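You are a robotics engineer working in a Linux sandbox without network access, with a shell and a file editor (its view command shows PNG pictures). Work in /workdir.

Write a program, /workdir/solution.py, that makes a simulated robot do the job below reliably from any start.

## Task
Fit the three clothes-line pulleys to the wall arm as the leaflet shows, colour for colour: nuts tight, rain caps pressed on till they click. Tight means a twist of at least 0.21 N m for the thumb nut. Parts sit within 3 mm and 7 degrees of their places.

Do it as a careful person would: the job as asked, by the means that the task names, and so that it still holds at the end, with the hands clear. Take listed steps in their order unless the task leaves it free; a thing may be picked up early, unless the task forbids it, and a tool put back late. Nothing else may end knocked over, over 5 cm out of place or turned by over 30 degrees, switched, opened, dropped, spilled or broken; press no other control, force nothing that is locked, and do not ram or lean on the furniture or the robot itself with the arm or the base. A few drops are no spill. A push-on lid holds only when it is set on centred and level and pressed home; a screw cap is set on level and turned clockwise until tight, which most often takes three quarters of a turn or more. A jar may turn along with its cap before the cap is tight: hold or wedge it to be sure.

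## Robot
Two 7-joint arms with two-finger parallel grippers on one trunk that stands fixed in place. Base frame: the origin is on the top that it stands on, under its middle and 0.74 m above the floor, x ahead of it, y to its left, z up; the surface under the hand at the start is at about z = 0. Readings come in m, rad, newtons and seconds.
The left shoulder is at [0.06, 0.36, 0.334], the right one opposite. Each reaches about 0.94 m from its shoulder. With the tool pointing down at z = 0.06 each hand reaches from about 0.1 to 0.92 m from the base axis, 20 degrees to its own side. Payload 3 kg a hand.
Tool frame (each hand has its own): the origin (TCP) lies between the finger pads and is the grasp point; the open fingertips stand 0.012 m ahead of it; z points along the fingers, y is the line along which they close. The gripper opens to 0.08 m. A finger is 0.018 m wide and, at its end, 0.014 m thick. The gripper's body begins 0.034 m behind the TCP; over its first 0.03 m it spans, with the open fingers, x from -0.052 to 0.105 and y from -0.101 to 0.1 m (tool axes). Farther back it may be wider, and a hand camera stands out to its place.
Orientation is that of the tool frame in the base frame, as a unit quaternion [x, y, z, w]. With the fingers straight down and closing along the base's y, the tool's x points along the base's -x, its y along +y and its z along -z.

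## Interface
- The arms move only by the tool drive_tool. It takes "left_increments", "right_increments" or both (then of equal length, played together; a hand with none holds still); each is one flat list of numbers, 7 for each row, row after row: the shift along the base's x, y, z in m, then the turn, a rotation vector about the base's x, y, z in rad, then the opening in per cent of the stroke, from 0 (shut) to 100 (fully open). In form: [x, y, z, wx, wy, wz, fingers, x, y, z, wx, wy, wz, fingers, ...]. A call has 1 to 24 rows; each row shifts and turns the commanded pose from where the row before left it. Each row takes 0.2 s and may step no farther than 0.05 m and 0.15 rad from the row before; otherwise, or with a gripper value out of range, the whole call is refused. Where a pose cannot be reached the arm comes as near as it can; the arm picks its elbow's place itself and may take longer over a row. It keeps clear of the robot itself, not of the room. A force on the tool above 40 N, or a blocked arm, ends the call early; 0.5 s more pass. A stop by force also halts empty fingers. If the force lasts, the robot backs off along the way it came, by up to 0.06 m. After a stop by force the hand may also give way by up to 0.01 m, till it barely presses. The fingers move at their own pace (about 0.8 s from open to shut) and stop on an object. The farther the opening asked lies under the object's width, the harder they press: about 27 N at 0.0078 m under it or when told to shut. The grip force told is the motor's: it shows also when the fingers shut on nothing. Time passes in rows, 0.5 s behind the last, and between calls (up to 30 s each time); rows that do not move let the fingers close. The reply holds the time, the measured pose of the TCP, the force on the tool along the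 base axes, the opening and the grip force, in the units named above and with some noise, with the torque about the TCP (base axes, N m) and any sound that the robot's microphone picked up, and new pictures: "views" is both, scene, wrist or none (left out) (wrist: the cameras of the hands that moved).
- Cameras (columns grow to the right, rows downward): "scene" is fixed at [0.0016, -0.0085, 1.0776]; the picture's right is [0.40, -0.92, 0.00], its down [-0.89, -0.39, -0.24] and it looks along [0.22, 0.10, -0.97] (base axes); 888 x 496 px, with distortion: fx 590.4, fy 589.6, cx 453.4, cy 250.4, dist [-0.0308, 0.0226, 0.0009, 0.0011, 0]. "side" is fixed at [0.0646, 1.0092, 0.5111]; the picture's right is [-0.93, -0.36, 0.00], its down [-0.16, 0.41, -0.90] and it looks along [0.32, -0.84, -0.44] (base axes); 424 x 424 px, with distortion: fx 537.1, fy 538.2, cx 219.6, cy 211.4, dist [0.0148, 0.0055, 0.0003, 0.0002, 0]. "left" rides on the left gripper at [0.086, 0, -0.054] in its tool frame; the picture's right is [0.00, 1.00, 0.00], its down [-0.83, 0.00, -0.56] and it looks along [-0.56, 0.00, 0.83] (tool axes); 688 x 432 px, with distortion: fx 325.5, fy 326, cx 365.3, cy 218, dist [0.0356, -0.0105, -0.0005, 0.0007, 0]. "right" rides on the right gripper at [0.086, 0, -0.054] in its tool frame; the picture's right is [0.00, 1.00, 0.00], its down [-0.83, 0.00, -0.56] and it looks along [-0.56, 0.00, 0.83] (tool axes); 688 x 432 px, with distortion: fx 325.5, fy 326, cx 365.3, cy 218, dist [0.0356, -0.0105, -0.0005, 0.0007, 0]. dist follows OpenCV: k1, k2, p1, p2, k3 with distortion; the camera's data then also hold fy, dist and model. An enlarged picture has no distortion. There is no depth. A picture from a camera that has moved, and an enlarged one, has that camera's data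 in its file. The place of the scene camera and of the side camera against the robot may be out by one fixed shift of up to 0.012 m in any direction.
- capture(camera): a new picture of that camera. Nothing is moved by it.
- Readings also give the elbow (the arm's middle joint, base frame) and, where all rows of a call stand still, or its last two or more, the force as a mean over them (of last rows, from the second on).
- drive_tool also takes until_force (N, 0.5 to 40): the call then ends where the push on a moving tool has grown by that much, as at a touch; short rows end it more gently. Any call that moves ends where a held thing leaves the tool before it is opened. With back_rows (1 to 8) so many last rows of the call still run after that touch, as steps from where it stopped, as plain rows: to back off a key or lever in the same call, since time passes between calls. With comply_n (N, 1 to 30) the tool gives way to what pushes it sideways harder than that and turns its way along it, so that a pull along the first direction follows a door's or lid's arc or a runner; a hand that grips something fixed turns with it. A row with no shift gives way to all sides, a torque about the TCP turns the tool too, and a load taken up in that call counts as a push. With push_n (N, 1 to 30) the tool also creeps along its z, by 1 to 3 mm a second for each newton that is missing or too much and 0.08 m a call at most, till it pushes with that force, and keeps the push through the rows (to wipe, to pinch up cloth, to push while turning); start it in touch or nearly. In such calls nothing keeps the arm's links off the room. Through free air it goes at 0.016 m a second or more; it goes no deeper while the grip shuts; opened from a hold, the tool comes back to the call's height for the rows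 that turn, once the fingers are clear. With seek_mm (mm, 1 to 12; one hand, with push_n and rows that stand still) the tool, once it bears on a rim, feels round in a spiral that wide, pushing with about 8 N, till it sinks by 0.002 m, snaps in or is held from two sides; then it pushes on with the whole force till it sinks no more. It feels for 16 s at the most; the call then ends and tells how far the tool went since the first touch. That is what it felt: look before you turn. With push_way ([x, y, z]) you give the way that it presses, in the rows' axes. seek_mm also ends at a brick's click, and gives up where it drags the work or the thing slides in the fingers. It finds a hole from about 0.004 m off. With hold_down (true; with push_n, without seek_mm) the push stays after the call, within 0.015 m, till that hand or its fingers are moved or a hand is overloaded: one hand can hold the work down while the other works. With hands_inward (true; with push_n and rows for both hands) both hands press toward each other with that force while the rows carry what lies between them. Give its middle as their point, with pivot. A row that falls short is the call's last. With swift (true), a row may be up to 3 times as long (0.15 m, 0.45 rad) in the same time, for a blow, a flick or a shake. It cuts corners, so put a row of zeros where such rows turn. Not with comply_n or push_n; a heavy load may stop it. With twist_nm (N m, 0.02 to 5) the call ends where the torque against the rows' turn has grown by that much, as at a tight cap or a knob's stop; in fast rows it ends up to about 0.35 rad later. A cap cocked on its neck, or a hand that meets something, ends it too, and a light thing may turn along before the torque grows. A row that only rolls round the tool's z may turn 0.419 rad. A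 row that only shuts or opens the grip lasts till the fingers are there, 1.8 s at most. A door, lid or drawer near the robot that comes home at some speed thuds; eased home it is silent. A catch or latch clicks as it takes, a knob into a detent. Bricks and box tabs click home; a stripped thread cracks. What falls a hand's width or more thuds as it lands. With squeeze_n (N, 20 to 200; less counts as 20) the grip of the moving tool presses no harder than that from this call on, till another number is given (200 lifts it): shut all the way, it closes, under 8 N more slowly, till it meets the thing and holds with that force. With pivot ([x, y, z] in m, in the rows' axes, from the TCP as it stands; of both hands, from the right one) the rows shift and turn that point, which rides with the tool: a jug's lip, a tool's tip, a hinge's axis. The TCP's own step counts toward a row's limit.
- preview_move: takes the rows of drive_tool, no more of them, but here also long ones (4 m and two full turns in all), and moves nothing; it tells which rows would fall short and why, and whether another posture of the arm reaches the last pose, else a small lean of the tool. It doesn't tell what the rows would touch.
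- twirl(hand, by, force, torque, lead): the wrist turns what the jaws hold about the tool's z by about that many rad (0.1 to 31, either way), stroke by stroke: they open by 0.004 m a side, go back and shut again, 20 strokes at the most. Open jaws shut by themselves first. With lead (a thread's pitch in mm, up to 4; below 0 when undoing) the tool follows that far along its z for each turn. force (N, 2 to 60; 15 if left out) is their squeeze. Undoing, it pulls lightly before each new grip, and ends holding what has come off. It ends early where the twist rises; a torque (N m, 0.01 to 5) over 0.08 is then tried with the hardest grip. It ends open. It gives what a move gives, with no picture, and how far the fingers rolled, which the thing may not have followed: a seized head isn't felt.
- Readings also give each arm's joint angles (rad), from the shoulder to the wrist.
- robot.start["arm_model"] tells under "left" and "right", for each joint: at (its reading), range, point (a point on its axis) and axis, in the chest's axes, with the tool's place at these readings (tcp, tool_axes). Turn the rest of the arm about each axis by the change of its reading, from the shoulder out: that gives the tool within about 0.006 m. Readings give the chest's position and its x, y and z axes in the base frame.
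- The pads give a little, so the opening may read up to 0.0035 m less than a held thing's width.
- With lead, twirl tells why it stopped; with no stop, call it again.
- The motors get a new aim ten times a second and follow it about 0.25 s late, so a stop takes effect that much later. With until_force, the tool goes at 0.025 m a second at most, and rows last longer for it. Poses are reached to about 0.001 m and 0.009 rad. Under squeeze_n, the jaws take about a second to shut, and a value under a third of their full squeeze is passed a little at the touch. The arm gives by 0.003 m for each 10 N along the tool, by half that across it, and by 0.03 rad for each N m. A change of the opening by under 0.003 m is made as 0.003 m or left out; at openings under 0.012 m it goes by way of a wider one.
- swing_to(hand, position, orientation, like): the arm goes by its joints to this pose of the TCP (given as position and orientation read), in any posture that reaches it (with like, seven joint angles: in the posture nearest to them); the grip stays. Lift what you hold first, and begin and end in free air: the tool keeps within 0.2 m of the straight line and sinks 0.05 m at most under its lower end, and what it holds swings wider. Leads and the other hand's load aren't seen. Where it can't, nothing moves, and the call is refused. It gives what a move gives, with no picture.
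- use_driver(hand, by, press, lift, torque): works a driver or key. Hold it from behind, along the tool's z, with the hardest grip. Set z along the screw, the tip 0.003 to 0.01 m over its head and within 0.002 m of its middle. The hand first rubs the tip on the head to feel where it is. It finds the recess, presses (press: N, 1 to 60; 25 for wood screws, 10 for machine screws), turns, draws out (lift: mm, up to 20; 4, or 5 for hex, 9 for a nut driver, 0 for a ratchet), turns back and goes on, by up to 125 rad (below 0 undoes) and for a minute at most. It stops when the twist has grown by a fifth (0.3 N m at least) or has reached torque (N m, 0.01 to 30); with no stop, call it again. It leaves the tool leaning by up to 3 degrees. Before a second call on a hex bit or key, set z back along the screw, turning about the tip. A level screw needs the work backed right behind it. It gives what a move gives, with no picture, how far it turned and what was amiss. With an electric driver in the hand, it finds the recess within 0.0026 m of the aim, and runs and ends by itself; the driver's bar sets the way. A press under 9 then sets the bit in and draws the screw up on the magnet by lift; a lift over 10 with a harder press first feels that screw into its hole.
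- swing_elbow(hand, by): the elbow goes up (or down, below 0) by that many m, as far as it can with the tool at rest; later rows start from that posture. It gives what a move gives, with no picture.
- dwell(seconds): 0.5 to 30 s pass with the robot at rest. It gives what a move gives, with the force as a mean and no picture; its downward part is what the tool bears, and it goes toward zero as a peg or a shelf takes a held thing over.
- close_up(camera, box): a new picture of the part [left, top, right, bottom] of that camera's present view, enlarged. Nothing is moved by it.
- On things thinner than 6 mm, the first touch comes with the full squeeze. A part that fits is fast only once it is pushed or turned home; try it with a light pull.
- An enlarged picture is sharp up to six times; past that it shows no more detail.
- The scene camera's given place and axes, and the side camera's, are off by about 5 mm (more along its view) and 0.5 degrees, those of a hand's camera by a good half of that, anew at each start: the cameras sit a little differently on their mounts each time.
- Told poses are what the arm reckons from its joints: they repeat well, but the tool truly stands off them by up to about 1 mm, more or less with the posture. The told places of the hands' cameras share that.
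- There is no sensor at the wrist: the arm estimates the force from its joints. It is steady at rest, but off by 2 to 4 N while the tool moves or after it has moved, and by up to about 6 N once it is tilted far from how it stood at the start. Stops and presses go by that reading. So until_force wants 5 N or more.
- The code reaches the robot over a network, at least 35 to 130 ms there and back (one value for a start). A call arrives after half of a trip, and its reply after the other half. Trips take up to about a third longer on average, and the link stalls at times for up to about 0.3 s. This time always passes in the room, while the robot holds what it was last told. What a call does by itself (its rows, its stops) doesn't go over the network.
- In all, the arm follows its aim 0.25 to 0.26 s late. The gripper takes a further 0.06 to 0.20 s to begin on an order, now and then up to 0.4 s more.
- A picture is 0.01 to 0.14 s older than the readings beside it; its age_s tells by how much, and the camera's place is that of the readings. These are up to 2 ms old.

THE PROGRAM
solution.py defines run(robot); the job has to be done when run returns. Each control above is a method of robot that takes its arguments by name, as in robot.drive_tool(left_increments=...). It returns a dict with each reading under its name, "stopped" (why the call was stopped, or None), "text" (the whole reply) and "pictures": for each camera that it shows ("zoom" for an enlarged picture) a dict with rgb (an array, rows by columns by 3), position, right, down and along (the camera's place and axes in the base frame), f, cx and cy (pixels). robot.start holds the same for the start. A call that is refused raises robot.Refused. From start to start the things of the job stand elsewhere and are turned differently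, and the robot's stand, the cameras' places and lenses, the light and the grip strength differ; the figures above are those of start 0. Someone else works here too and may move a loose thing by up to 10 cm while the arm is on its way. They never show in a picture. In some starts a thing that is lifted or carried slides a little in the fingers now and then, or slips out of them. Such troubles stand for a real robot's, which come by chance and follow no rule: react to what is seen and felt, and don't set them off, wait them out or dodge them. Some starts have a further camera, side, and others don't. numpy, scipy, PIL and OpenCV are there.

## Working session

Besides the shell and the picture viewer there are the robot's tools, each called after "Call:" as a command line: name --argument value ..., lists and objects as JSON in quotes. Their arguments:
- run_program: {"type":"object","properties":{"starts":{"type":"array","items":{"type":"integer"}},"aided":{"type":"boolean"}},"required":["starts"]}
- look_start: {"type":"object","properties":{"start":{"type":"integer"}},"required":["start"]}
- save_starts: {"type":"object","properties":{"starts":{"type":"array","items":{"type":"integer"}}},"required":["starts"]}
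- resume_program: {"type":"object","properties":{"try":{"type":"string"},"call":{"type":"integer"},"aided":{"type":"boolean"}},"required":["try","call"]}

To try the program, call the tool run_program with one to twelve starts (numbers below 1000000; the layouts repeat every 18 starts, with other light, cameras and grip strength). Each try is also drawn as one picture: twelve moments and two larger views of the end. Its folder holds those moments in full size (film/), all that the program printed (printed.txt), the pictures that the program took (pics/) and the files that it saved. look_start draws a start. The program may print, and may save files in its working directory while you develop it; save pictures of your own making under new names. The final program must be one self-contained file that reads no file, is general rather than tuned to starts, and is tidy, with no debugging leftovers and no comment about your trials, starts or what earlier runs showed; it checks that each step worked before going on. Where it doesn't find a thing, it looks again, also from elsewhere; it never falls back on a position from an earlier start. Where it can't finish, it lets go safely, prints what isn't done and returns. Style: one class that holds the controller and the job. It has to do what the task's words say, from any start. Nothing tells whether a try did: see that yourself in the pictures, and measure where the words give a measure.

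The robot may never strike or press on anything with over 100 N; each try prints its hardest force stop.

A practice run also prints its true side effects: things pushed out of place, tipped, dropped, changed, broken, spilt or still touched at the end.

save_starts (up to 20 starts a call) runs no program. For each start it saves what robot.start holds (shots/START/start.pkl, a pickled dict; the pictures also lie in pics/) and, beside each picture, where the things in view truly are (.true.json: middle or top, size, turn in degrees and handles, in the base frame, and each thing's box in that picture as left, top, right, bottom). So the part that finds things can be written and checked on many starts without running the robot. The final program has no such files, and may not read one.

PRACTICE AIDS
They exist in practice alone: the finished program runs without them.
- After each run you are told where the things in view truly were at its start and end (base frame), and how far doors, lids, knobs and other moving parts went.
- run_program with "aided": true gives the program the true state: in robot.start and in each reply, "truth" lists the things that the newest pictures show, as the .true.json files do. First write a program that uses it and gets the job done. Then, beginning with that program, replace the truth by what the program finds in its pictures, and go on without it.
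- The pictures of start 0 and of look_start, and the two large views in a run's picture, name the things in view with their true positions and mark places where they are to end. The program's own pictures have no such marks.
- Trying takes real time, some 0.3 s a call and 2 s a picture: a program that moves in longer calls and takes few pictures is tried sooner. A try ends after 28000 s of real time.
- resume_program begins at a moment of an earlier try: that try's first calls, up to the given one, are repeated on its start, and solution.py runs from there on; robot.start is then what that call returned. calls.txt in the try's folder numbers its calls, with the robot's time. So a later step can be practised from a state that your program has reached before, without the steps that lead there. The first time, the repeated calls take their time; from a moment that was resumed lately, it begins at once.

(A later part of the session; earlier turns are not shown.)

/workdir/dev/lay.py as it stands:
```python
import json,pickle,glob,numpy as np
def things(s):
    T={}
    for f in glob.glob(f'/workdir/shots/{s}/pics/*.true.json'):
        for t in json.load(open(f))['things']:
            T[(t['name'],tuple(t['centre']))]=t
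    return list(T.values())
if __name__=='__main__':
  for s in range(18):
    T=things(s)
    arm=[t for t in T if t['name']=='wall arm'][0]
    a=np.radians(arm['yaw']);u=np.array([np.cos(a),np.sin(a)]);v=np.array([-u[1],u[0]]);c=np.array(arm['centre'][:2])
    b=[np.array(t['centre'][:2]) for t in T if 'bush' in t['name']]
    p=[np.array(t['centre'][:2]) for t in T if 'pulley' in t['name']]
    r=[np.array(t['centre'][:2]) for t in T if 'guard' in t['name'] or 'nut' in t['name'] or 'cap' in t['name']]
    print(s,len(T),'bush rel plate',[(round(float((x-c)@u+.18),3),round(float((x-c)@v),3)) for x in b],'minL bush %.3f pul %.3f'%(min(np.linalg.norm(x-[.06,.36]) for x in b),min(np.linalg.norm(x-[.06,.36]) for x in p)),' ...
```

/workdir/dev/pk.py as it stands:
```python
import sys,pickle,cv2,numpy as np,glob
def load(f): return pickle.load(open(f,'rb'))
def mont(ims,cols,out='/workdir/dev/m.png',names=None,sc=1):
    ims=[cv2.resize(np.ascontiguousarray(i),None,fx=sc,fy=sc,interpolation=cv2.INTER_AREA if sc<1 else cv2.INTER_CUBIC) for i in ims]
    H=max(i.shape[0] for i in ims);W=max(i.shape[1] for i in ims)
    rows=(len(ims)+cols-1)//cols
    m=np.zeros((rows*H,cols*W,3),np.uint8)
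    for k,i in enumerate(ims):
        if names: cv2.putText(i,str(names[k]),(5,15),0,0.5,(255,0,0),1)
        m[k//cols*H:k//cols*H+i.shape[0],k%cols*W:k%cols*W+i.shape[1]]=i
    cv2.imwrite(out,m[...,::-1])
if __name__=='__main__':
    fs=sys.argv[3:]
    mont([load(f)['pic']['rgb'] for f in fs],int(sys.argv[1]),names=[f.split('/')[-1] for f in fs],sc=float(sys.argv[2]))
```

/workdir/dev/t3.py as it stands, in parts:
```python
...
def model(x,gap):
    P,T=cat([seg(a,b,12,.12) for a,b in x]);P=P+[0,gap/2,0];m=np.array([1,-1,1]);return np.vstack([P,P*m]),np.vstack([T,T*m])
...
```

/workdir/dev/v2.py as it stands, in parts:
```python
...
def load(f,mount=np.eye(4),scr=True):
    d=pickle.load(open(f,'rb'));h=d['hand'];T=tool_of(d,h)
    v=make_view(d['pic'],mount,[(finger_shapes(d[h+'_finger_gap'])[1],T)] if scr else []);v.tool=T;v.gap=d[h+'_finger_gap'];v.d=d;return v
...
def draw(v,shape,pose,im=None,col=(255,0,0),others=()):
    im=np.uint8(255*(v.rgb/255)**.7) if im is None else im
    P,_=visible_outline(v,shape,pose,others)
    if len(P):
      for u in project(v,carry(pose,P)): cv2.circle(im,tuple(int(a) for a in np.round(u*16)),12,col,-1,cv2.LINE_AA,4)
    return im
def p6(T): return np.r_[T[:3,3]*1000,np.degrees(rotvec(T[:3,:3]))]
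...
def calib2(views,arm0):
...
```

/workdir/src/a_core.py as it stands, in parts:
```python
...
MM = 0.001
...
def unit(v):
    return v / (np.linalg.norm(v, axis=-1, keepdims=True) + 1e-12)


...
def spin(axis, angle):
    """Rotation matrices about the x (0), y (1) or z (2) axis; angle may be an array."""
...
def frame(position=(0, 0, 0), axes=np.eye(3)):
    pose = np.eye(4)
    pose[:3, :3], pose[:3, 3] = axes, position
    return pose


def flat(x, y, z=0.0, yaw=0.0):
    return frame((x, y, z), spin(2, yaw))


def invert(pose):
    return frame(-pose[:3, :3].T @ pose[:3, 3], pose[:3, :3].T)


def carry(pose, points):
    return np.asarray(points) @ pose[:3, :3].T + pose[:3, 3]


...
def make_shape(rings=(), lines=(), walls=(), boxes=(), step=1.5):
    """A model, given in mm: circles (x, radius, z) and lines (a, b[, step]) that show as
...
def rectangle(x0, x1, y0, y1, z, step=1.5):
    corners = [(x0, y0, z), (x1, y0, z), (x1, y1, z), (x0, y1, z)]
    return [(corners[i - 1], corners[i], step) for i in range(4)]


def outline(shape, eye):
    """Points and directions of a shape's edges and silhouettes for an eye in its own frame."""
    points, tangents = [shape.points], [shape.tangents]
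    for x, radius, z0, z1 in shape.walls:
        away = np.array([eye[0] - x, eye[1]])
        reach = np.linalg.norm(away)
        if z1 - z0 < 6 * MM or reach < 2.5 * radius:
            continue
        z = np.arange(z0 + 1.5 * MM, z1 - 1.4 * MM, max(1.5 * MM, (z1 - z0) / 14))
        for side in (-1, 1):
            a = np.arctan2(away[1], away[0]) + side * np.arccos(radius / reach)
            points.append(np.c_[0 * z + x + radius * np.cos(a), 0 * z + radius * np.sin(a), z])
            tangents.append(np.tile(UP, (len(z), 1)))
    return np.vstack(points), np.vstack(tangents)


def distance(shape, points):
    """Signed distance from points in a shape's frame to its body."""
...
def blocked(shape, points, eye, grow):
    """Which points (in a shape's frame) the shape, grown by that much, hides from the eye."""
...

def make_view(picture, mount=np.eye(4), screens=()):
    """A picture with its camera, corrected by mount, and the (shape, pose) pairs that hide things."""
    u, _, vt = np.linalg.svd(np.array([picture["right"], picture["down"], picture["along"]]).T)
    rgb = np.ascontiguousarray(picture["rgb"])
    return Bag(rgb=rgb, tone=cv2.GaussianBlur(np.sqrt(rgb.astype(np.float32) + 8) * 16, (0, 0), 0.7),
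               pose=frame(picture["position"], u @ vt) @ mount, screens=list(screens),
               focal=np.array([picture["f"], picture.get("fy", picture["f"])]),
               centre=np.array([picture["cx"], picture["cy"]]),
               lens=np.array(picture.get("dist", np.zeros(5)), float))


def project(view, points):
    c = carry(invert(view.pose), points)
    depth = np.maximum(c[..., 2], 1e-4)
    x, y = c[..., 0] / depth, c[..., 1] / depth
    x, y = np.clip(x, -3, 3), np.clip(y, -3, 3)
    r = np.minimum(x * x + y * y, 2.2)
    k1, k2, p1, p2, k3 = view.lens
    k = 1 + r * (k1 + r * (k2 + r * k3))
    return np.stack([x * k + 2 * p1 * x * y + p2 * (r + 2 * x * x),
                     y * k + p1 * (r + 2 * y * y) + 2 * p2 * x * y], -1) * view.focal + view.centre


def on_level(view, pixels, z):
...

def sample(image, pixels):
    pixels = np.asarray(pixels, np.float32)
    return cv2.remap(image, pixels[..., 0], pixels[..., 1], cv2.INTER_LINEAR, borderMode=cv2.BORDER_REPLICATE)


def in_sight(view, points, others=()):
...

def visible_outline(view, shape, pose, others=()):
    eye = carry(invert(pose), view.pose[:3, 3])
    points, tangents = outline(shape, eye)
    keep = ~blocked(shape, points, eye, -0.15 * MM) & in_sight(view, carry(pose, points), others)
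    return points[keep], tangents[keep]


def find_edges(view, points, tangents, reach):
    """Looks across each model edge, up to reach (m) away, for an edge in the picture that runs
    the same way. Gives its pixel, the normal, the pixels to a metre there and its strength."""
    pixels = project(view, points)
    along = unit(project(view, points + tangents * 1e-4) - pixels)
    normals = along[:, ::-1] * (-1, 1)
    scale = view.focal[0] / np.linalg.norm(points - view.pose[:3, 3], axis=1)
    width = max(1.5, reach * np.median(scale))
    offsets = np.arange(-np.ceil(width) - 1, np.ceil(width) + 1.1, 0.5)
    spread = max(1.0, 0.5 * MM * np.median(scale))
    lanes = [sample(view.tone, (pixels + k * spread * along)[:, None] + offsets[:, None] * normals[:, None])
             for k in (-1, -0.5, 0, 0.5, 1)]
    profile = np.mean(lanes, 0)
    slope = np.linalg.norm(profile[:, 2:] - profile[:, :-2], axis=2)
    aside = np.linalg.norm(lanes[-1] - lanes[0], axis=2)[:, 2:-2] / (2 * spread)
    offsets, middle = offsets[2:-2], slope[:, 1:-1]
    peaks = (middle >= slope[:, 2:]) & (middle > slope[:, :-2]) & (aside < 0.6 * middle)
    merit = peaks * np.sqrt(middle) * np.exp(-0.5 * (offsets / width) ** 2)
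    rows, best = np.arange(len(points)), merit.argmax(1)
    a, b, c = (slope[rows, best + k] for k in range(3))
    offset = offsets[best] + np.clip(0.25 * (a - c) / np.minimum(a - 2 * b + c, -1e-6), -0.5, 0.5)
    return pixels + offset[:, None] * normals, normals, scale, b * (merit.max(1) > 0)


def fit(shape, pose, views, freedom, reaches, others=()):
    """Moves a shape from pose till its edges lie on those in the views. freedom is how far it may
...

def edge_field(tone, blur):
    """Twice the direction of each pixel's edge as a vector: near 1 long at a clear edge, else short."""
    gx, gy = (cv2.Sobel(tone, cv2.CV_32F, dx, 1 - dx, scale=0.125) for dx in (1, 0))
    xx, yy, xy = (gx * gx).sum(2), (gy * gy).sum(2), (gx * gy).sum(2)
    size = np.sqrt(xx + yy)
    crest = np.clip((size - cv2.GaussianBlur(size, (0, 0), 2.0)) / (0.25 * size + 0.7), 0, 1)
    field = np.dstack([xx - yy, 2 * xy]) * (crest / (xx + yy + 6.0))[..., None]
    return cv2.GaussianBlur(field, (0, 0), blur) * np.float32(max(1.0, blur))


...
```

View /workdir/dev/m.png

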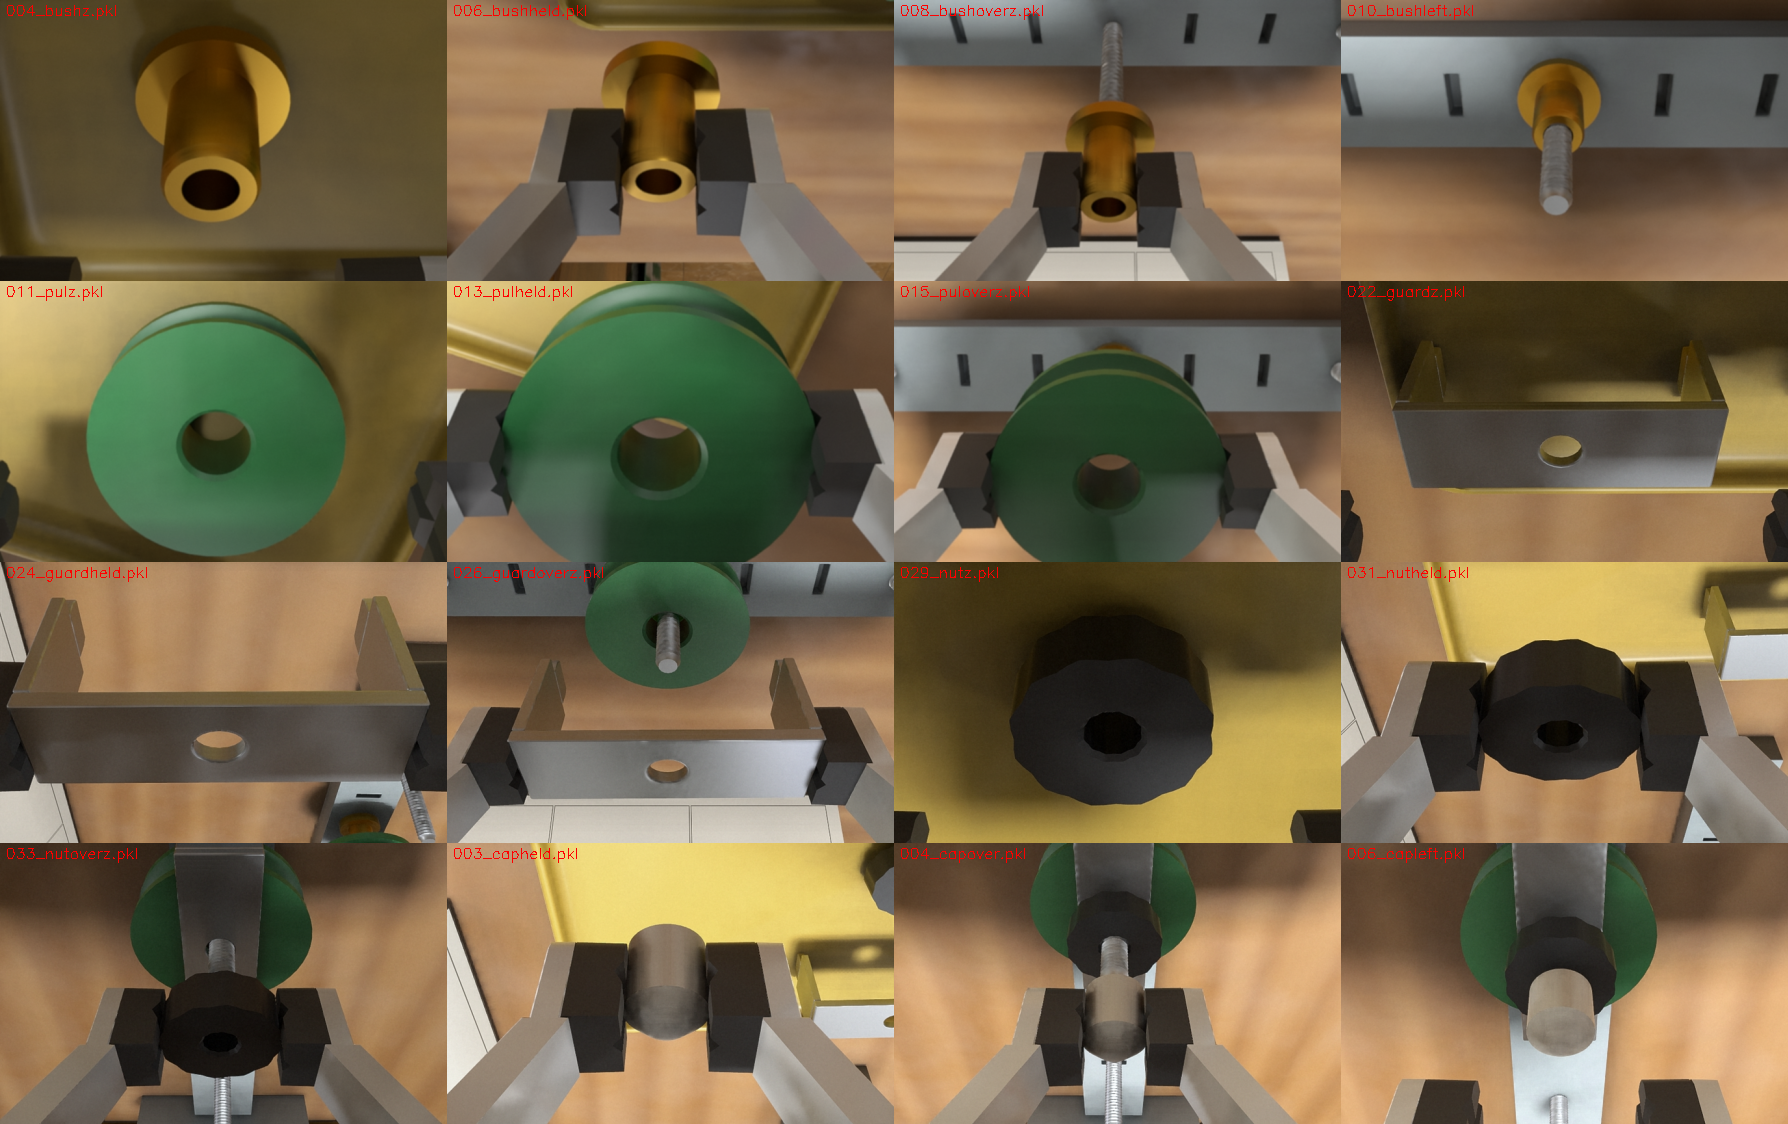

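```bash
cd /workdir; python3 - <<'E'
import re
s=open('src/a_core.py').read()
a=s.index('def make_view');b=s.index('def sample')
s=s[:a]+'''def make_view(picture, mount=np.eye(4), screens=()):
    """An undistorted picture with its camera, corrected by mount, and the (shape, pose) pairs
    that hide things in it."""
    u, _, vt = np.linalg.svd(np.array([picture["right"], picture["down"], picture["along"]]).T)
    lens = np.array([[picture["f"], 0, picture["cx"]], [0, picture.get("fy", picture["f"]), picture["cy"]], [0, 0, 1]])
    rgb = np.ascontiguousarray(picture["rgb"])
    if "dist" in picture:
        maps = cv2.initUndistortRectifyMap(lens, np.array(picture["dist"]), None, lens, rgb.shape[1::-1], cv2.CV_32FC1)
        rgb = cv2.remap(rgb, *maps, cv2.INTER_CUBIC, borderMode=cv2.BORDER_REPLICATE)
    return Bag(rgb=rgb, tone=cv2.GaussianBlur(np.sqrt(rgb.astype(np.float32) + 8) * 16, (0, 0), 0.7),
               pose=frame(picture["position"], u @ vt) @ mount, lens=lens, screens=list(screens), fields={})


def project(view, points):
    rays = (np.asarray(points) - view.pose[:3, 3]) @ view.pose[:3, :3] @ view.lens.T
    return rays[..., :2] / np.maximum(rays[..., 2:], 1e-3)


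def pixels_per_metre(view, points):
    return view.lens[0, 0] / np.linalg.norm(points - view.pose[:3, 3], axis=-1)


'''+s[b:]
s=s.replace("scale = view.focal[0] / np.linalg.norm(points - view.pose[:3, 3], axis=1)","scale = pixels_per_metre(view, points)")
a=s.index('def edge_field')
s=s[:a]+'''def edge_field(view, blur):
    """Twice the direction of each pixel's edge as a vector: near 1 long at a clear edge, else short."""
    if blur not in view.fields:
        gx, gy = (cv2.Sobel(view.tone, cv2.CV_32F, dx, 1 - dx, scale=0.125) for dx in (1, 0))
        xx, yy, xy = (gx * gx).sum(2), (gy * gy).sum(2), (gx * gy).sum(2)
        size = np.sqrt(xx + yy)
        crest = np.clip((size - cv2.GaussianBlur(size, (0, 0), 2.0)) / (0.25 * size + 0.7), 0, 1)
        field = np.dstack([xx - yy, 2 * xy]) * (crest / (xx + yy + 6.0))[..., None]
        view.fields[blur] = cv2.GaussianBlur(field, (0, 0), blur) * np.float32(max(1.0, blur))
    return view.fields[blur]


def lattice(half, step):
    axes = [np.arange(-int(h / step), int(h / step) + 1) * step for h in half]
    return np.stack(np.meshgrid(*axes, indexing="ij"), -1).reshape(-1, len(half))


def match(view, field, points, tangents, shifts):
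    """How well edges of the picture run along the model's, for each shift of the model."""
    t = unit(project(view, points + tangents * 1e-4) - project(view, points))
    wanted = np.float32([t[:, 1] ** 2 - t[:, 0] ** 2, -2 * t[:, 0] * t[:, 1]])
    into = view.pose[:3, :3] @ view.lens.T
    rays, moves = np.float32((points - view.pose[:3, 3]) @ into).T, np.float32(shifts @ into).T[..., None]
    scores = []
    for i in range(0, len(shifts), 2000):
        u, v, depth = (moves[k, i:i + 2000] + rays[k] for k in range(3))
        depth = np.maximum(depth, np.float32(1e-3))
        found = cv2.remap(field, u / depth, v / depth, cv2.INTER_LINEAR)
        scores.append(np.maximum(found[..., 0] * wanted[0] + found[..., 1] * wanted[1], 0).mean(1))
    return np.concatenate(scores)


def search(shape, poses, view, half, step, others=(), keep=4):
    """Tries the poses at shifts of up to half along the base axes, and gives the best few
    that lie apart."""
    shifts = lattice(half, step)
    field = edge_field(view, max(0.7, round(0.45 * step * pixels_per_metre(view, poses[0][:3, 3]), 1)))
    places, scores, turns = [], [], []
    for pose in poses:
        eye = carry(invert(pose), view.pose[:3, 3])
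        points, tangents = visible_outline(view, shape, pose, others) if max(half) < 0.03 else own_outline(shape, eye)
        if len(points) < 10:
            continue
        order = np.argsort(np.arange(len(points)) * 0.618034 % 1)
        points, tangents, tried = carry(pose, points[order]), tangents[order] @ pose[:3, :3].T, shifts
        if len(shifts) > 1500:
            tried = shifts[np.argpartition(-match(view, field, points[:28], tangents[:28], shifts), 700)[:700]]
        scores.append(match(view, field, points[:130], tangents[:130], tried))
        places.append(tried + pose[:3, 3])
        turns += [pose[:3, :3]] * len(tried)
    if not turns:
        return []
    places, scores, best = np.vstack(places), np.concatenate(scores), []
    for _ in range(keep):
        i = scores.argmax()
        if scores[i] > 0:
            best.append(frame(places[i], turns[i]))
            scores[np.linalg.norm(places - places[i], axis=1) < max(2.1 * step, max(half) / 20)] = 0
    return best


def candidates(shape, poses, views, half, step, freedom, others=(), keep=4):
    """A coarse search in the first view, then a fine fit in all. Gives (pose, share) pairs, the best first."""
    reaches = [r for r in (5 * MM, 3 * MM, 2 * MM) if r < 1.6 * step] + [1.2 * MM, 0.7 * MM, 0.4 * MM, 0.3 * MM]
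    starts = search(shape, poses, views[0], half, step, others, keep)
    return sorted([fit(shape, start, views, freedom, reaches, others) for start in starts] + [(poses[0], 0.0)],
                  key=lambda found: -found[1])


def locate(*args, **options):
    return candidates(*args, **options)[0]
'''
a=s.index('def visible_outline');b=s.index('def find_edges')
s=s[:a]+'''def visible_outline(view, shape, pose, others=()):
    points, tangents = own_outline(shape, carry(invert(pose), view.pose[:3, 3]))
    keep = in_sight(view, carry(pose, points), others)
    return points[keep], tangents[keep]


'''+s[b:]
s=s.replace('''    return np.vstack(points), np.vstack(tangents)


def distance''','''    points, tangents = np.vstack(points), np.vstack(tangents)
    keep = ~blocked(shape, points, eye, -0.15 * MM)
    return points[keep], tangents[keep]


def distance''').replace('own_outline','outline').replace("Points and directions of a shape's edges and silhouettes for an eye in its own frame.","Points and directions of the edges and silhouettes that a shape shows to an eye in its own frame.")
s=s.replace('''def outline(shape, eye):''','''def join(pieces):
    """One shape made of upright (shape, x, z) pieces."""
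    return Bag(points=np.vstack([s.points + (x, 0, z) for s, x, z in pieces]),
               tangents=np.vstack([s.tangents for s, _, _ in pieces]),
               walls=np.vstack([s.walls + (x, 0, z, z) for s, x, z in pieces]),
               boxes=np.vstack([s.boxes + (x, 0, z) for s, x, z in pieces]))


def outline(shape, eye):''')
open('src/a_core.py','w').write(s)
E
cat > src/b_models.py <<'E'


# ---------------------------------------------------------------- the things of the job (mm)

STUDS = np.array([-100, 0, 100])
BEAM_TOP, STUD_TOP, TRAY_FLOOR = 14 * MM, 68.3 * MM, 4 * MM
WALL_ARM = make_shape(
    rings=[(x, 3, 68.3) for x in STUDS],
    lines=[edge for x in STUDS for s in (-33.5, 33.5) for edge in rectangle(x + s - 2.25, x + s + 2.25, -7.65, 7.65, 14, 2)]
    + [((-195, y, 14), (155, y, 14), 7) for y in (-20, 20)] + [((155, -20, 14), (155, 20, 14), 4)],
    walls=[(x, 4, 14, 67.3) for x in STUDS],
    boxes=[((-200, -20, 0), (155, 20, 14)), ((-205, -60, 0), (-200, 60, 60)),
           ((-200, -2, 14), (-178, 2, 54)), ((-178, -2, 14), (-156, 2, 34))])
TRAY = make_shape(
    lines=[((-128, y, 14), (128, y, 14), 8) for y in (-93.5, -90, 90, 93.5)]
    + [((x, -77, 14), (x, 77, 14), 6) for x in (-144.5, -141, 141, 144.5)],
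    boxes=[((x - 3, -93.5, 0), (x + 3, 93.5, 14)) for x in (-141.5, 141.5)]
    + [((-144.5, y - 3, 0), (144.5, y + 3, 14)) for y in (-90.5, 90.5)])
BUSH = make_shape(rings=[(0, 13, 0), (0, 13, 4), (0, 6.8, 24), (0, 4.25, 24)], walls=[(0, 13, 0, 4), (0, 7.5, 4, 23.2), (0, 6.8, 23, 24)])
PULLEY = make_shape(rings=[(0, 29, 0), (0, 29, 18), (0, 9, 18)], walls=[(0, 29, z, z + 4.5) for z in (0, 4.5, 9, 13.5)])
GUARD = make_shape(
    rings=[(0, 4.65, 32)],
    lines=rectangle(-34.75, 34.75, -11.95, 11.95, 32, 2) + [((-32, y, 29), (32, y, 29), 4) for y in (-12, 12)]
    + [((x, y, 5.5), (x, y, 29), 3) for x in (-35, -32, 32, 35) for y in (-12, 12)]
    + [((x, -7, 0), (x, 7, 0), 3) for x in (-35, -32, 32, 35)],
    boxes=[((-35, -12, 29), (35, 12, 32))] + [((x - 1.5, -w, z), (x + 1.5, w, 32)) for x in (-33.5, 33.5) for w, z in ((12, 5.5), (7, 0))])
NUT_CORNERS = 15 * spin(2, np.radians(np.arange(15, 400, 30)))[:, :2, 0]
NUT = make_shape(rings=[(0, 5, 14)], lines=[((*a, z), (*b, z), 2) for a, b in zip(NUT_CORNERS, NUT_CORNERS[1:]) for z in (3, 14)],
                 walls=[(0, 14.55, 3, 14), (0, 9, 0, 3)])
CAP = make_shape(rings=[(0, 8, 0), (0, 8, 14), (0, 5, 17)], walls=[(0, 8, 0, 14), (0, 5, 14, 17)])
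E
cat > dev/t8.py <<'E'
from v2 import *
R='../runs/'
ML=calib2([load(f,scr=False) for f in sorted(glob.glob(R+'006_start3/*calleft.pkl'))],flat(*(np.array(load(R+'006_start3/000_calleft.pkl').d['truth'][0]['centre'][:2])+(0,-.025)),0,-np.pi/2)) if 0 else None
for f in sorted(glob.glob(R+'005_start3/0[3-6]*z.pkl')):
    d=pickle.load(open(f,'rb'));print(f,d['hand'],d[d['hand']+'_position'],[ (t['name'],t['centre']) for t in (d['truth'] or [])][:2])
for f in sorted(glob.glob(R+'006_start3/*.pkl')):
    d=pickle.load(open(f,'rb'));print(f,d['hand'],d[d['hand']+'_position'],d['box'],[ (t['name'],t['centre']) for t in (d['truth'] or [])][:1])
E
cd dev; python3 t8.py | cut -c1-200 | head -60; python3 -c "
from lay import *
for t in things(3): print(t['name'],t['centre'],t['yaw'])"
```

```text
../runs/005_start3/030_armz.pkl right [0.3359, 0.1403, 0.1105] [('wall arm', [0.335, 0.17, 0.034]), ('axle bush', [0.253, 0.428, 0.016])]
../runs/005_start3/032_armz.pkl right [0.335, 0.169, 0.1996] [('wall arm', [0.335, 0.17, 0.034]), ('axle bush', [0.253, 0.428, 0.016])]
../runs/005_start3/034_armz.pkl right [0.3353, 0.1407, 0.0996] [('wall arm', [0.335, 0.17, 0.034]), ('axle bush', [0.253, 0.428, 0.016])]
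../runs/005_start3/036_guardz.pkl right [0.4349, -0.1108, 0.06] [('wall arm', [0.335, 0.17, 0.034]), ('axle bush', [0.253, 0.428, 0.016])]
../runs/005_start3/038_guardz.pkl right [0.4349, -0.1103, 0.0597] [('wall arm', [0.335, 0.17, 0.034]), ('axle bush', [0.253, 0.428, 0.016])]
../runs/005_start3/040_guardz.pkl right [0.4344, -0.1113, 0.0602] [('wall arm', [0.335, 0.17, 0.034]), ('axle bush', [0.253, 0.428, 0.016])]
../runs/005_start3/042_guardz.pkl right [0.435, -0.1106, 0.071] [('wall arm', [0.335, 0.17, 0.034]), ('axle bush', [0.253, 0.428, 0.016])]
../runs/005_start3/044_guardz.pkl right [0.435, -0.1108, 0.0693] [('wall arm', [0.335, 0.17, 0.034]), ('axle bush', [0.253, 0.428, 0.016])]
../runs/005_start3/046_nutz.pkl right [0.4297, -0.1999, 0.0598] [('wall arm', [0.335, 0.17, 0.034]), ('axle bush', [0.253, 0.428, 0.016])]
../runs/005_start3/047_capz.pkl right [0.4297, -0.1999, 0.0598] [('wall arm', [0.335, 0.17, 0.034]), ('axle bush', [0.253, 0.428, 0.016])]
../runs/005_start3/049_nutz.pkl right [0.4304, -0.1712, 0.0598] [('wall arm', [0.335, 0.17, 0.034]), ('axle bush', [0.253, 0.428, 0.016])]
../runs/005_start3/050_capz.pkl right [0.4304, -0.1712, 0.0598] [('wall arm', [0.335, 0.17, 0.034]), ('axle bush', [0.253, 0.428, 0.016])]
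../runs/005_start3/052_nutz.pkl right [0.43, -0.1996, 0.0706] [('wall arm', [0.335, 0.17, 0.034]), ('axle bush', [0.253, 0.428, 0.016])]
../runs/005_start3/053_capz.pkl right [0.43, -0.1996, 0.0706] [('wall arm', [0.335, 0.17, 0.034]), ('axle bush', [0.253, 0.428, 0.016])]
../runs/005_start3/055_bushz.pkl left [0.4368, 0.4701, 0.0594] [('wall arm', [0.335, 0.17, 0.034]), ('axle bush', [0.253, 0.428, 0.016])]
../runs/005_start3/056_pulz.pkl left [0.4368, 0.4701, 0.0594] [('wall arm', [0.335, 0.17, 0.034]), ('axle bush', [0.253, 0.428, 0.016])]
../runs/005_start3/058_bushz.pkl left [0.437, 0.4699, 0.0607] [('wall arm', [0.335, 0.17, 0.034]), ('axle bush', [0.253, 0.428, 0.016])]
../runs/005_start3/059_pulz.pkl left [0.437, 0.4699, 0.0607] [('wall arm', [0.335, 0.17, 0.034]), ('axle bush', [0.253, 0.428, 0.016])]
../runs/005_start3/061_bushz.pkl left [0.4371, 0.4698, 0.0699] [('wall arm', [0.335, 0.17, 0.034]), ('axle bush', [0.253, 0.428, 0.016])]
../runs/005_start3/062_pulz.pkl left [0.4371, 0.4698, 0.0699] [('wall arm', [0.335, 0.17, 0.034]), ('axle bush', [0.253, 0.428, 0.016])]
../runs/006_start3/000_calleft.pkl left [0.3347, 0.1448, 0.1203] None [('wall arm', [0.335, 0.17, 0.034])]
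../runs/006_start3/001_calleft.pkl left [0.3347, 0.1448, 0.1203] [80, 290, 306, 432] [('wall arm', [0.335, 0.17, 0.034])]
../runs/006_start3/002_calleft.pkl left [0.3347, 0.1448, 0.1203] [424, 290, 650, 432] [('wall arm', [0.335, 0.17, 0.034])]
../runs/006_start3/003_calleft.pkl left [0.3347, 0.1448, 0.1203] [np.float64(187.0332180105596), np.float64(96.93531508925945), np.float64(544.3827174214991), np.float64(321.31755890543076)] [('wall a
../runs/006_start3/004_bushz.pkl left [0.4365, 0.4283, 0.0575] [np.float64(271.9371423252919), np.float64(208.43396753248555), np.float64(457.1125519199619), np.float64(324.70689913844114)] [('wall ar
../runs/006_start3/005_bushheld0.pkl left [0.4373, 0.4282, 0.0277] [215, 243, 515, 431] [('wall arm', [0.335, 0.17, 0.034])]
../runs/006_start3/006_bushheld.pkl left [0.4365, 0.4282, 0.1127] [215, 243, 515, 431] [('wall arm', [0.335, 0.17, 0.034])]
../runs/006_start3/007_bushover.pkl left [0.3355, 0.145, 0.096] None [('wall arm', [0.335, 0.17, 0.034])]
../runs/006_start3/008_bushoverz.pkl left [0.3355, 0.145, 0.096] [165, 180, 565, 431] [('wall arm', [0.335, 0.17, 0.034])]
../runs/006_start3/009_bushdown.pkl left [0.3355, 0.1452, 0.0373] [165, 180, 565, 431] [('wall arm', [0.335, 0.17, 0.034])]
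../runs/006_start3/010_bushleft.pkl left [0.3354, 0.1457, 0.1156] [np.float64(230.30827105003695), np.float64(129.3780797712726), np.float64(497.35729490872507), np.float64(297.0600249848675)] [('wall
../runs/006_start3/011_pulz.pkl left [0.4383, 0.5156, 0.0507] [np.float64(226.3418987230423), np.float64(204.52088485590033), np.float64(503.9895889945178), np.float64(378.85780665426864)] [('wall arm
../runs/006_start3/012_pulheld0.pkl left [0.4384, 0.5155, 0.0209] [215, 243, 515, 431] [('wall arm', [0.335, 0.17, 0.034])]
../runs/006_start3/013_pulheld.pkl left [0.4376, 0.515, 0.1052] [215, 243, 515, 431] [('wall arm', [0.335, 0.17, 0.034])]
../runs/006_start3/014_pulover.pkl left [0.3369, 0.1448, 0.0891] None [('wall arm', [0.335, 0.17, 0.034])]
../runs/006_start3/015_puloverz.pkl left [0.3369, 0.1448, 0.0891] [165, 180, 565, 431] [('wall arm', [0.335, 0.17, 0.034])]
../runs/006_start3/016_puldown.pkl left [0.3364, 0.1451, 0.0514] [165, 180, 565, 431] [('wall arm', [0.335, 0.17, 0.034])]
../runs/006_start3/017_pulleft.pkl left [0.3353, 0.145, 0.1153] [np.float64(240.7293155516786), np.float64(182.61292847188633), np.float64(490.55329446627286), np.float64(339.4791477903525)] [('wall a
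../runs/006_start3/018_calright.pkl right [0.3353, 0.1453, 0.1212] None [('wall arm', [0.335, 0.17, 0.034])]
../runs/006_start3/019_calright.pkl right [0.3353, 0.1453, 0.1212] [80, 290, 306, 432] [('wall arm', [0.335, 0.17, 0.034])]
../runs/006_start3/020_calright.pkl right [0.3353, 0.1453, 0.1212] [424, 290, 650, 432] [('wall arm', [0.335, 0.17, 0.034])]
../runs/006_start3/021_calright.pkl right [0.3353, 0.1453, 0.1212] [np.float64(186.46785570874766), np.float64(95.20211799129945), np.float64(542.9113441827367), np.float64(319.015471219153)] [('wall 
../runs/006_start3/022_guardz.pkl right [0.4344, -0.1115, 0.0638] [np.float64(220.16111854892068), np.float64(175.71004560258126), np.float64(507.68563900850455), np.float64(356.2486979841804)] [('wal
../runs/006_start3/023_guardheld0.pkl right [0.4353, -0.1111, 0.0341] [215, 243, 515, 431] [('wall arm', [0.335, 0.17, 0.034])]
../runs/006_start3/024_guardheld.pkl right [0.4341, -0.1104, 0.1181] [215, 243, 515, 431] [('wall arm', [0.335, 0.17, 0.034])]
../runs/006_start3/025_guardover.pkl right [0.3352, 0.1451, 0.1015] None [('wall arm', [0.335, 0.17, 0.034])]
../runs/006_start3/026_guardoverz.pkl right [0.3352, 0.1451, 0.1015] [165, 180, 565, 431] [('wall arm', [0.335, 0.17, 0.034])]
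../runs/006_start3/027_guarddown.pkl right [0.3356, 0.1459, 0.0508] [165, 180, 565, 431] [('wall arm', [0.335, 0.17, 0.034])]
../runs/006_start3/028_guardleft.pkl right [0.3353, 0.1452, 0.1154] [np.float64(231.26334556781137), np.float64(129.72466304514512), np.float64(498.50017376137305), np.float64(297.5245319108699)] [('w
../runs/006_start3/029_nutz.pkl right [0.4303, -0.1714, 0.0486] [np.float64(273.9753152437496), np.float64(206.7367475441156), np.float64(458.7536621413841), np.float64(322.76036071239776)] [('wall ar
../runs/006_start3/030_nutheld0.pkl right [0.4303, -0.1711, 0.0177] [215, 243, 515, 431] [('wall arm', [0.335, 0.17, 0.034])]
../runs/006_start3/031_nutheld.pkl right [0.4296, -0.1715, 0.1033] [215, 243, 515, 431] [('wall arm', [0.335, 0.17, 0.034])]
../runs/006_start3/032_nutover.pkl right [0.3352, 0.145, 0.0859] None [('wall arm', [0.335, 0.17, 0.034])]
../runs/006_start3/033_nutoverz.pkl right [0.3352, 0.145, 0.0859] [165, 180, 565, 431] [('wall arm', [0.335, 0.17, 0.034])]
../runs/006_start3/034_nutdown.pkl right [0.3351, 0.1454, 0.0662] [165, 180, 565, 431] [('wall arm', [0.335, 0.17, 0.034])]
wall arm [0.335, 0.17, 0.034] -90.0
axle bush [0.253, 0.428, 0.016] -90.0
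green pulley [0.437, 0.515, 0.013] -90.0
line guard [0.236, -0.119, 0.02] 2.0
axle bush [0.345, 0.428, 0.016] -90.0
red pulley [0.253, 0.515, 0.013] -90.0
line guard [0.336, -0.115, 0.02] 2.0
axle bush [0.437, 0.428, 0.016] -90.0
blue pulley [0.345, 0.515, 0.013] -90.0
line guard [0.435, -0.111, 0.02] 2.0
thumb nut [0.246, -0.179, 0.011] -88.0
rain cap [0.248, -0.233, 0.013] -88.0
thumb nut [0.338, -0.175, 0.011] -88.0
rain cap [0.34, -0.229, 0.013] -88.0
thumb nut [0.43, -0.171, 0.011] -88.0
rain cap [0.432, -0.225, 0.013] -88.0
```

```bash
cd /workdir/dev; cat > t8.py <<'E'
from v2 import *
import time
R='../runs/006_start3/'
A0=flat(.335,.145,0,-np.pi/2)
M={h:calib2([load(f,scr=False) for f in sorted(glob.glob(R+f'*cal{h}.pkl'))],A0) for h in('left','right')}
def L(f):
    f=glob.glob(('../runs/' if '/' in f else R)+f+'*')[0];return load(f,M[pickle.load(open(f,'rb'))['hand']])
ims=[]
yaws={id(NUT):[0,.17,.35],id(GUARD):[0]}
for shape,xy,fs,g in((BUSH,(.437,.428),('004','005','006','008'),.0235),(PULLEY,(.437,.515),('011','012','013','015'),.016),(GUARD,(.435,-.111),('022','023','024','026'),.0295),(NUT,(.43,-.171),('029','030','031','033'),.014),(CAP,(.432,-.225),('005_start3/047','005_start3/050','009_start3/003','009_start3/004'),.015)):
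  for k,f in enumerate(fs):
    v=L(f);t=time.time()
    if k==0 or (shape is CAP and k==1):
        P,sh=locate(shape,[flat(*xy,.004,y+(.035 if shape is GUARD else 0)) for y in yaws.get(id(shape),[0])],[v],[5*MM,5*MM,0],1*MM,[3*MM,3*MM,3*MM,.002,.002,.1]);print(f,'table',p6(P),round(sh,2),round(time.time()-t,2))
    else:
        T=v.tool;y0=np.arctan2(T[1,1],T[0,1])
        P,sh=locate(shape,[flat(*T[:2,3],T[2,3]-g,y+y0) for y in yaws.get(id(shape),[0])],[v],[4*MM,4*MM,4*MM],1*MM,[3*MM,3*MM,3*MM,.05,.05,.1]);print(f,'hand',p6(frame((0,0,0),np.diag([-1,1,-1]))@invert(T)@P),round(sh,2),round(time.time()-t,2))
    ims.append(draw(v,shape,P))
mont(ims,4,sc=.7)
E
python3 t8.py
```

```text
  fingers [ 2.093  0.734  2.646 -0.187  0.172 -0.091] 0.86 arm [335.324 145.136  -0.395   0.131  -0.042 -89.863] [-0.11  -0.057] 0.83
  fingers [ 2.305  0.908  2.569 -0.077  0.08  -0.056] 0.86 arm [335.098 145.057  -0.391   0.012  -0.017 -89.941] [-0.018  0.003] 0.82
  fingers [ 1.025  2.405  4.826 -0.217 -0.016  0.076] 0.95 arm [335.027 144.822  -0.686  -0.041  -0.076 -90.135] [-0.022  0.074] 0.8
  fingers [ 0.737  2.438  4.805 -0.195  0.111  0.022] 0.95 arm [334.973 144.923  -0.684  -0.003   0.004 -90.016] [ 0.005 -0.   ] 0.79
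004 table [437.215 428.134   3.676  -0.015  -0.066  -0.002] 0.98 0.07
005 hand [ -0.097  -0.318 -24.048  -0.231   0.23   90.   ] 0.97 0.07
006 hand [  0.387   0.075 -23.963   0.208  -0.151  90.   ] 0.95 0.06
008 hand [  0.258   0.134 -24.396   0.459   0.214  90.007] 0.96 0.06
011 table [436.975 515.622   3.459  -0.082  -0.068   0.001] 0.86 0.06
012 hand [  5.039   0.265 -16.919 -16.293 -15.205  88.872] 0.92 0.05
013 hand [  4.807   0.094 -17.009 -15.988 -15.312  88.932] 0.91 0.05
015 hand [  4.901   0.176 -17.235 -15.881 -15.363  88.953] 0.78 0.05
022 table [ 434.6   -110.423    3.296    0.104    0.076    1.668] 0.73 0.05
023 hand [  0.523   0.017 -30.755   0.386   0.257  90.643] 0.86 0.06
024 hand [  1.569  -0.098 -30.955  -0.051   0.113  90.208] 0.82 0.05
026 hand [ -0.073   0.052 -30.588   0.525   0.326  90.845] 0.83 0.05
029 table [ 429.865 -170.791    3.784   -0.015    0.019    2.354] 0.55 0.05
030 hand [ -0.047  -0.083 -14.062  -0.175   0.092  92.433] 0.81 0.05
031 hand [  1.117  -0.21  -14.697  -0.507  -0.361  92.546] 0.72 0.05
033 hand [ -0.637  -0.008 -13.825   0.342   0.313  98.119] 0.76 0.05
005_start3/047 table [ 432.224 -224.964    3.779    0.011   -0.003   -0.   ] 0.8 0.05
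005_start3/050 table [ 432.106 -225.05     3.782    0.021    0.057    0.001] 0.75 0.05
009_start3/003 hand [  1.91    0.105 -17.283   2.229   1.344  89.986] 0.56 0.04
009_start3/004 hand [  1.947   0.228 -17.21    2.163   1.786  89.984] 0.49 0.04
```

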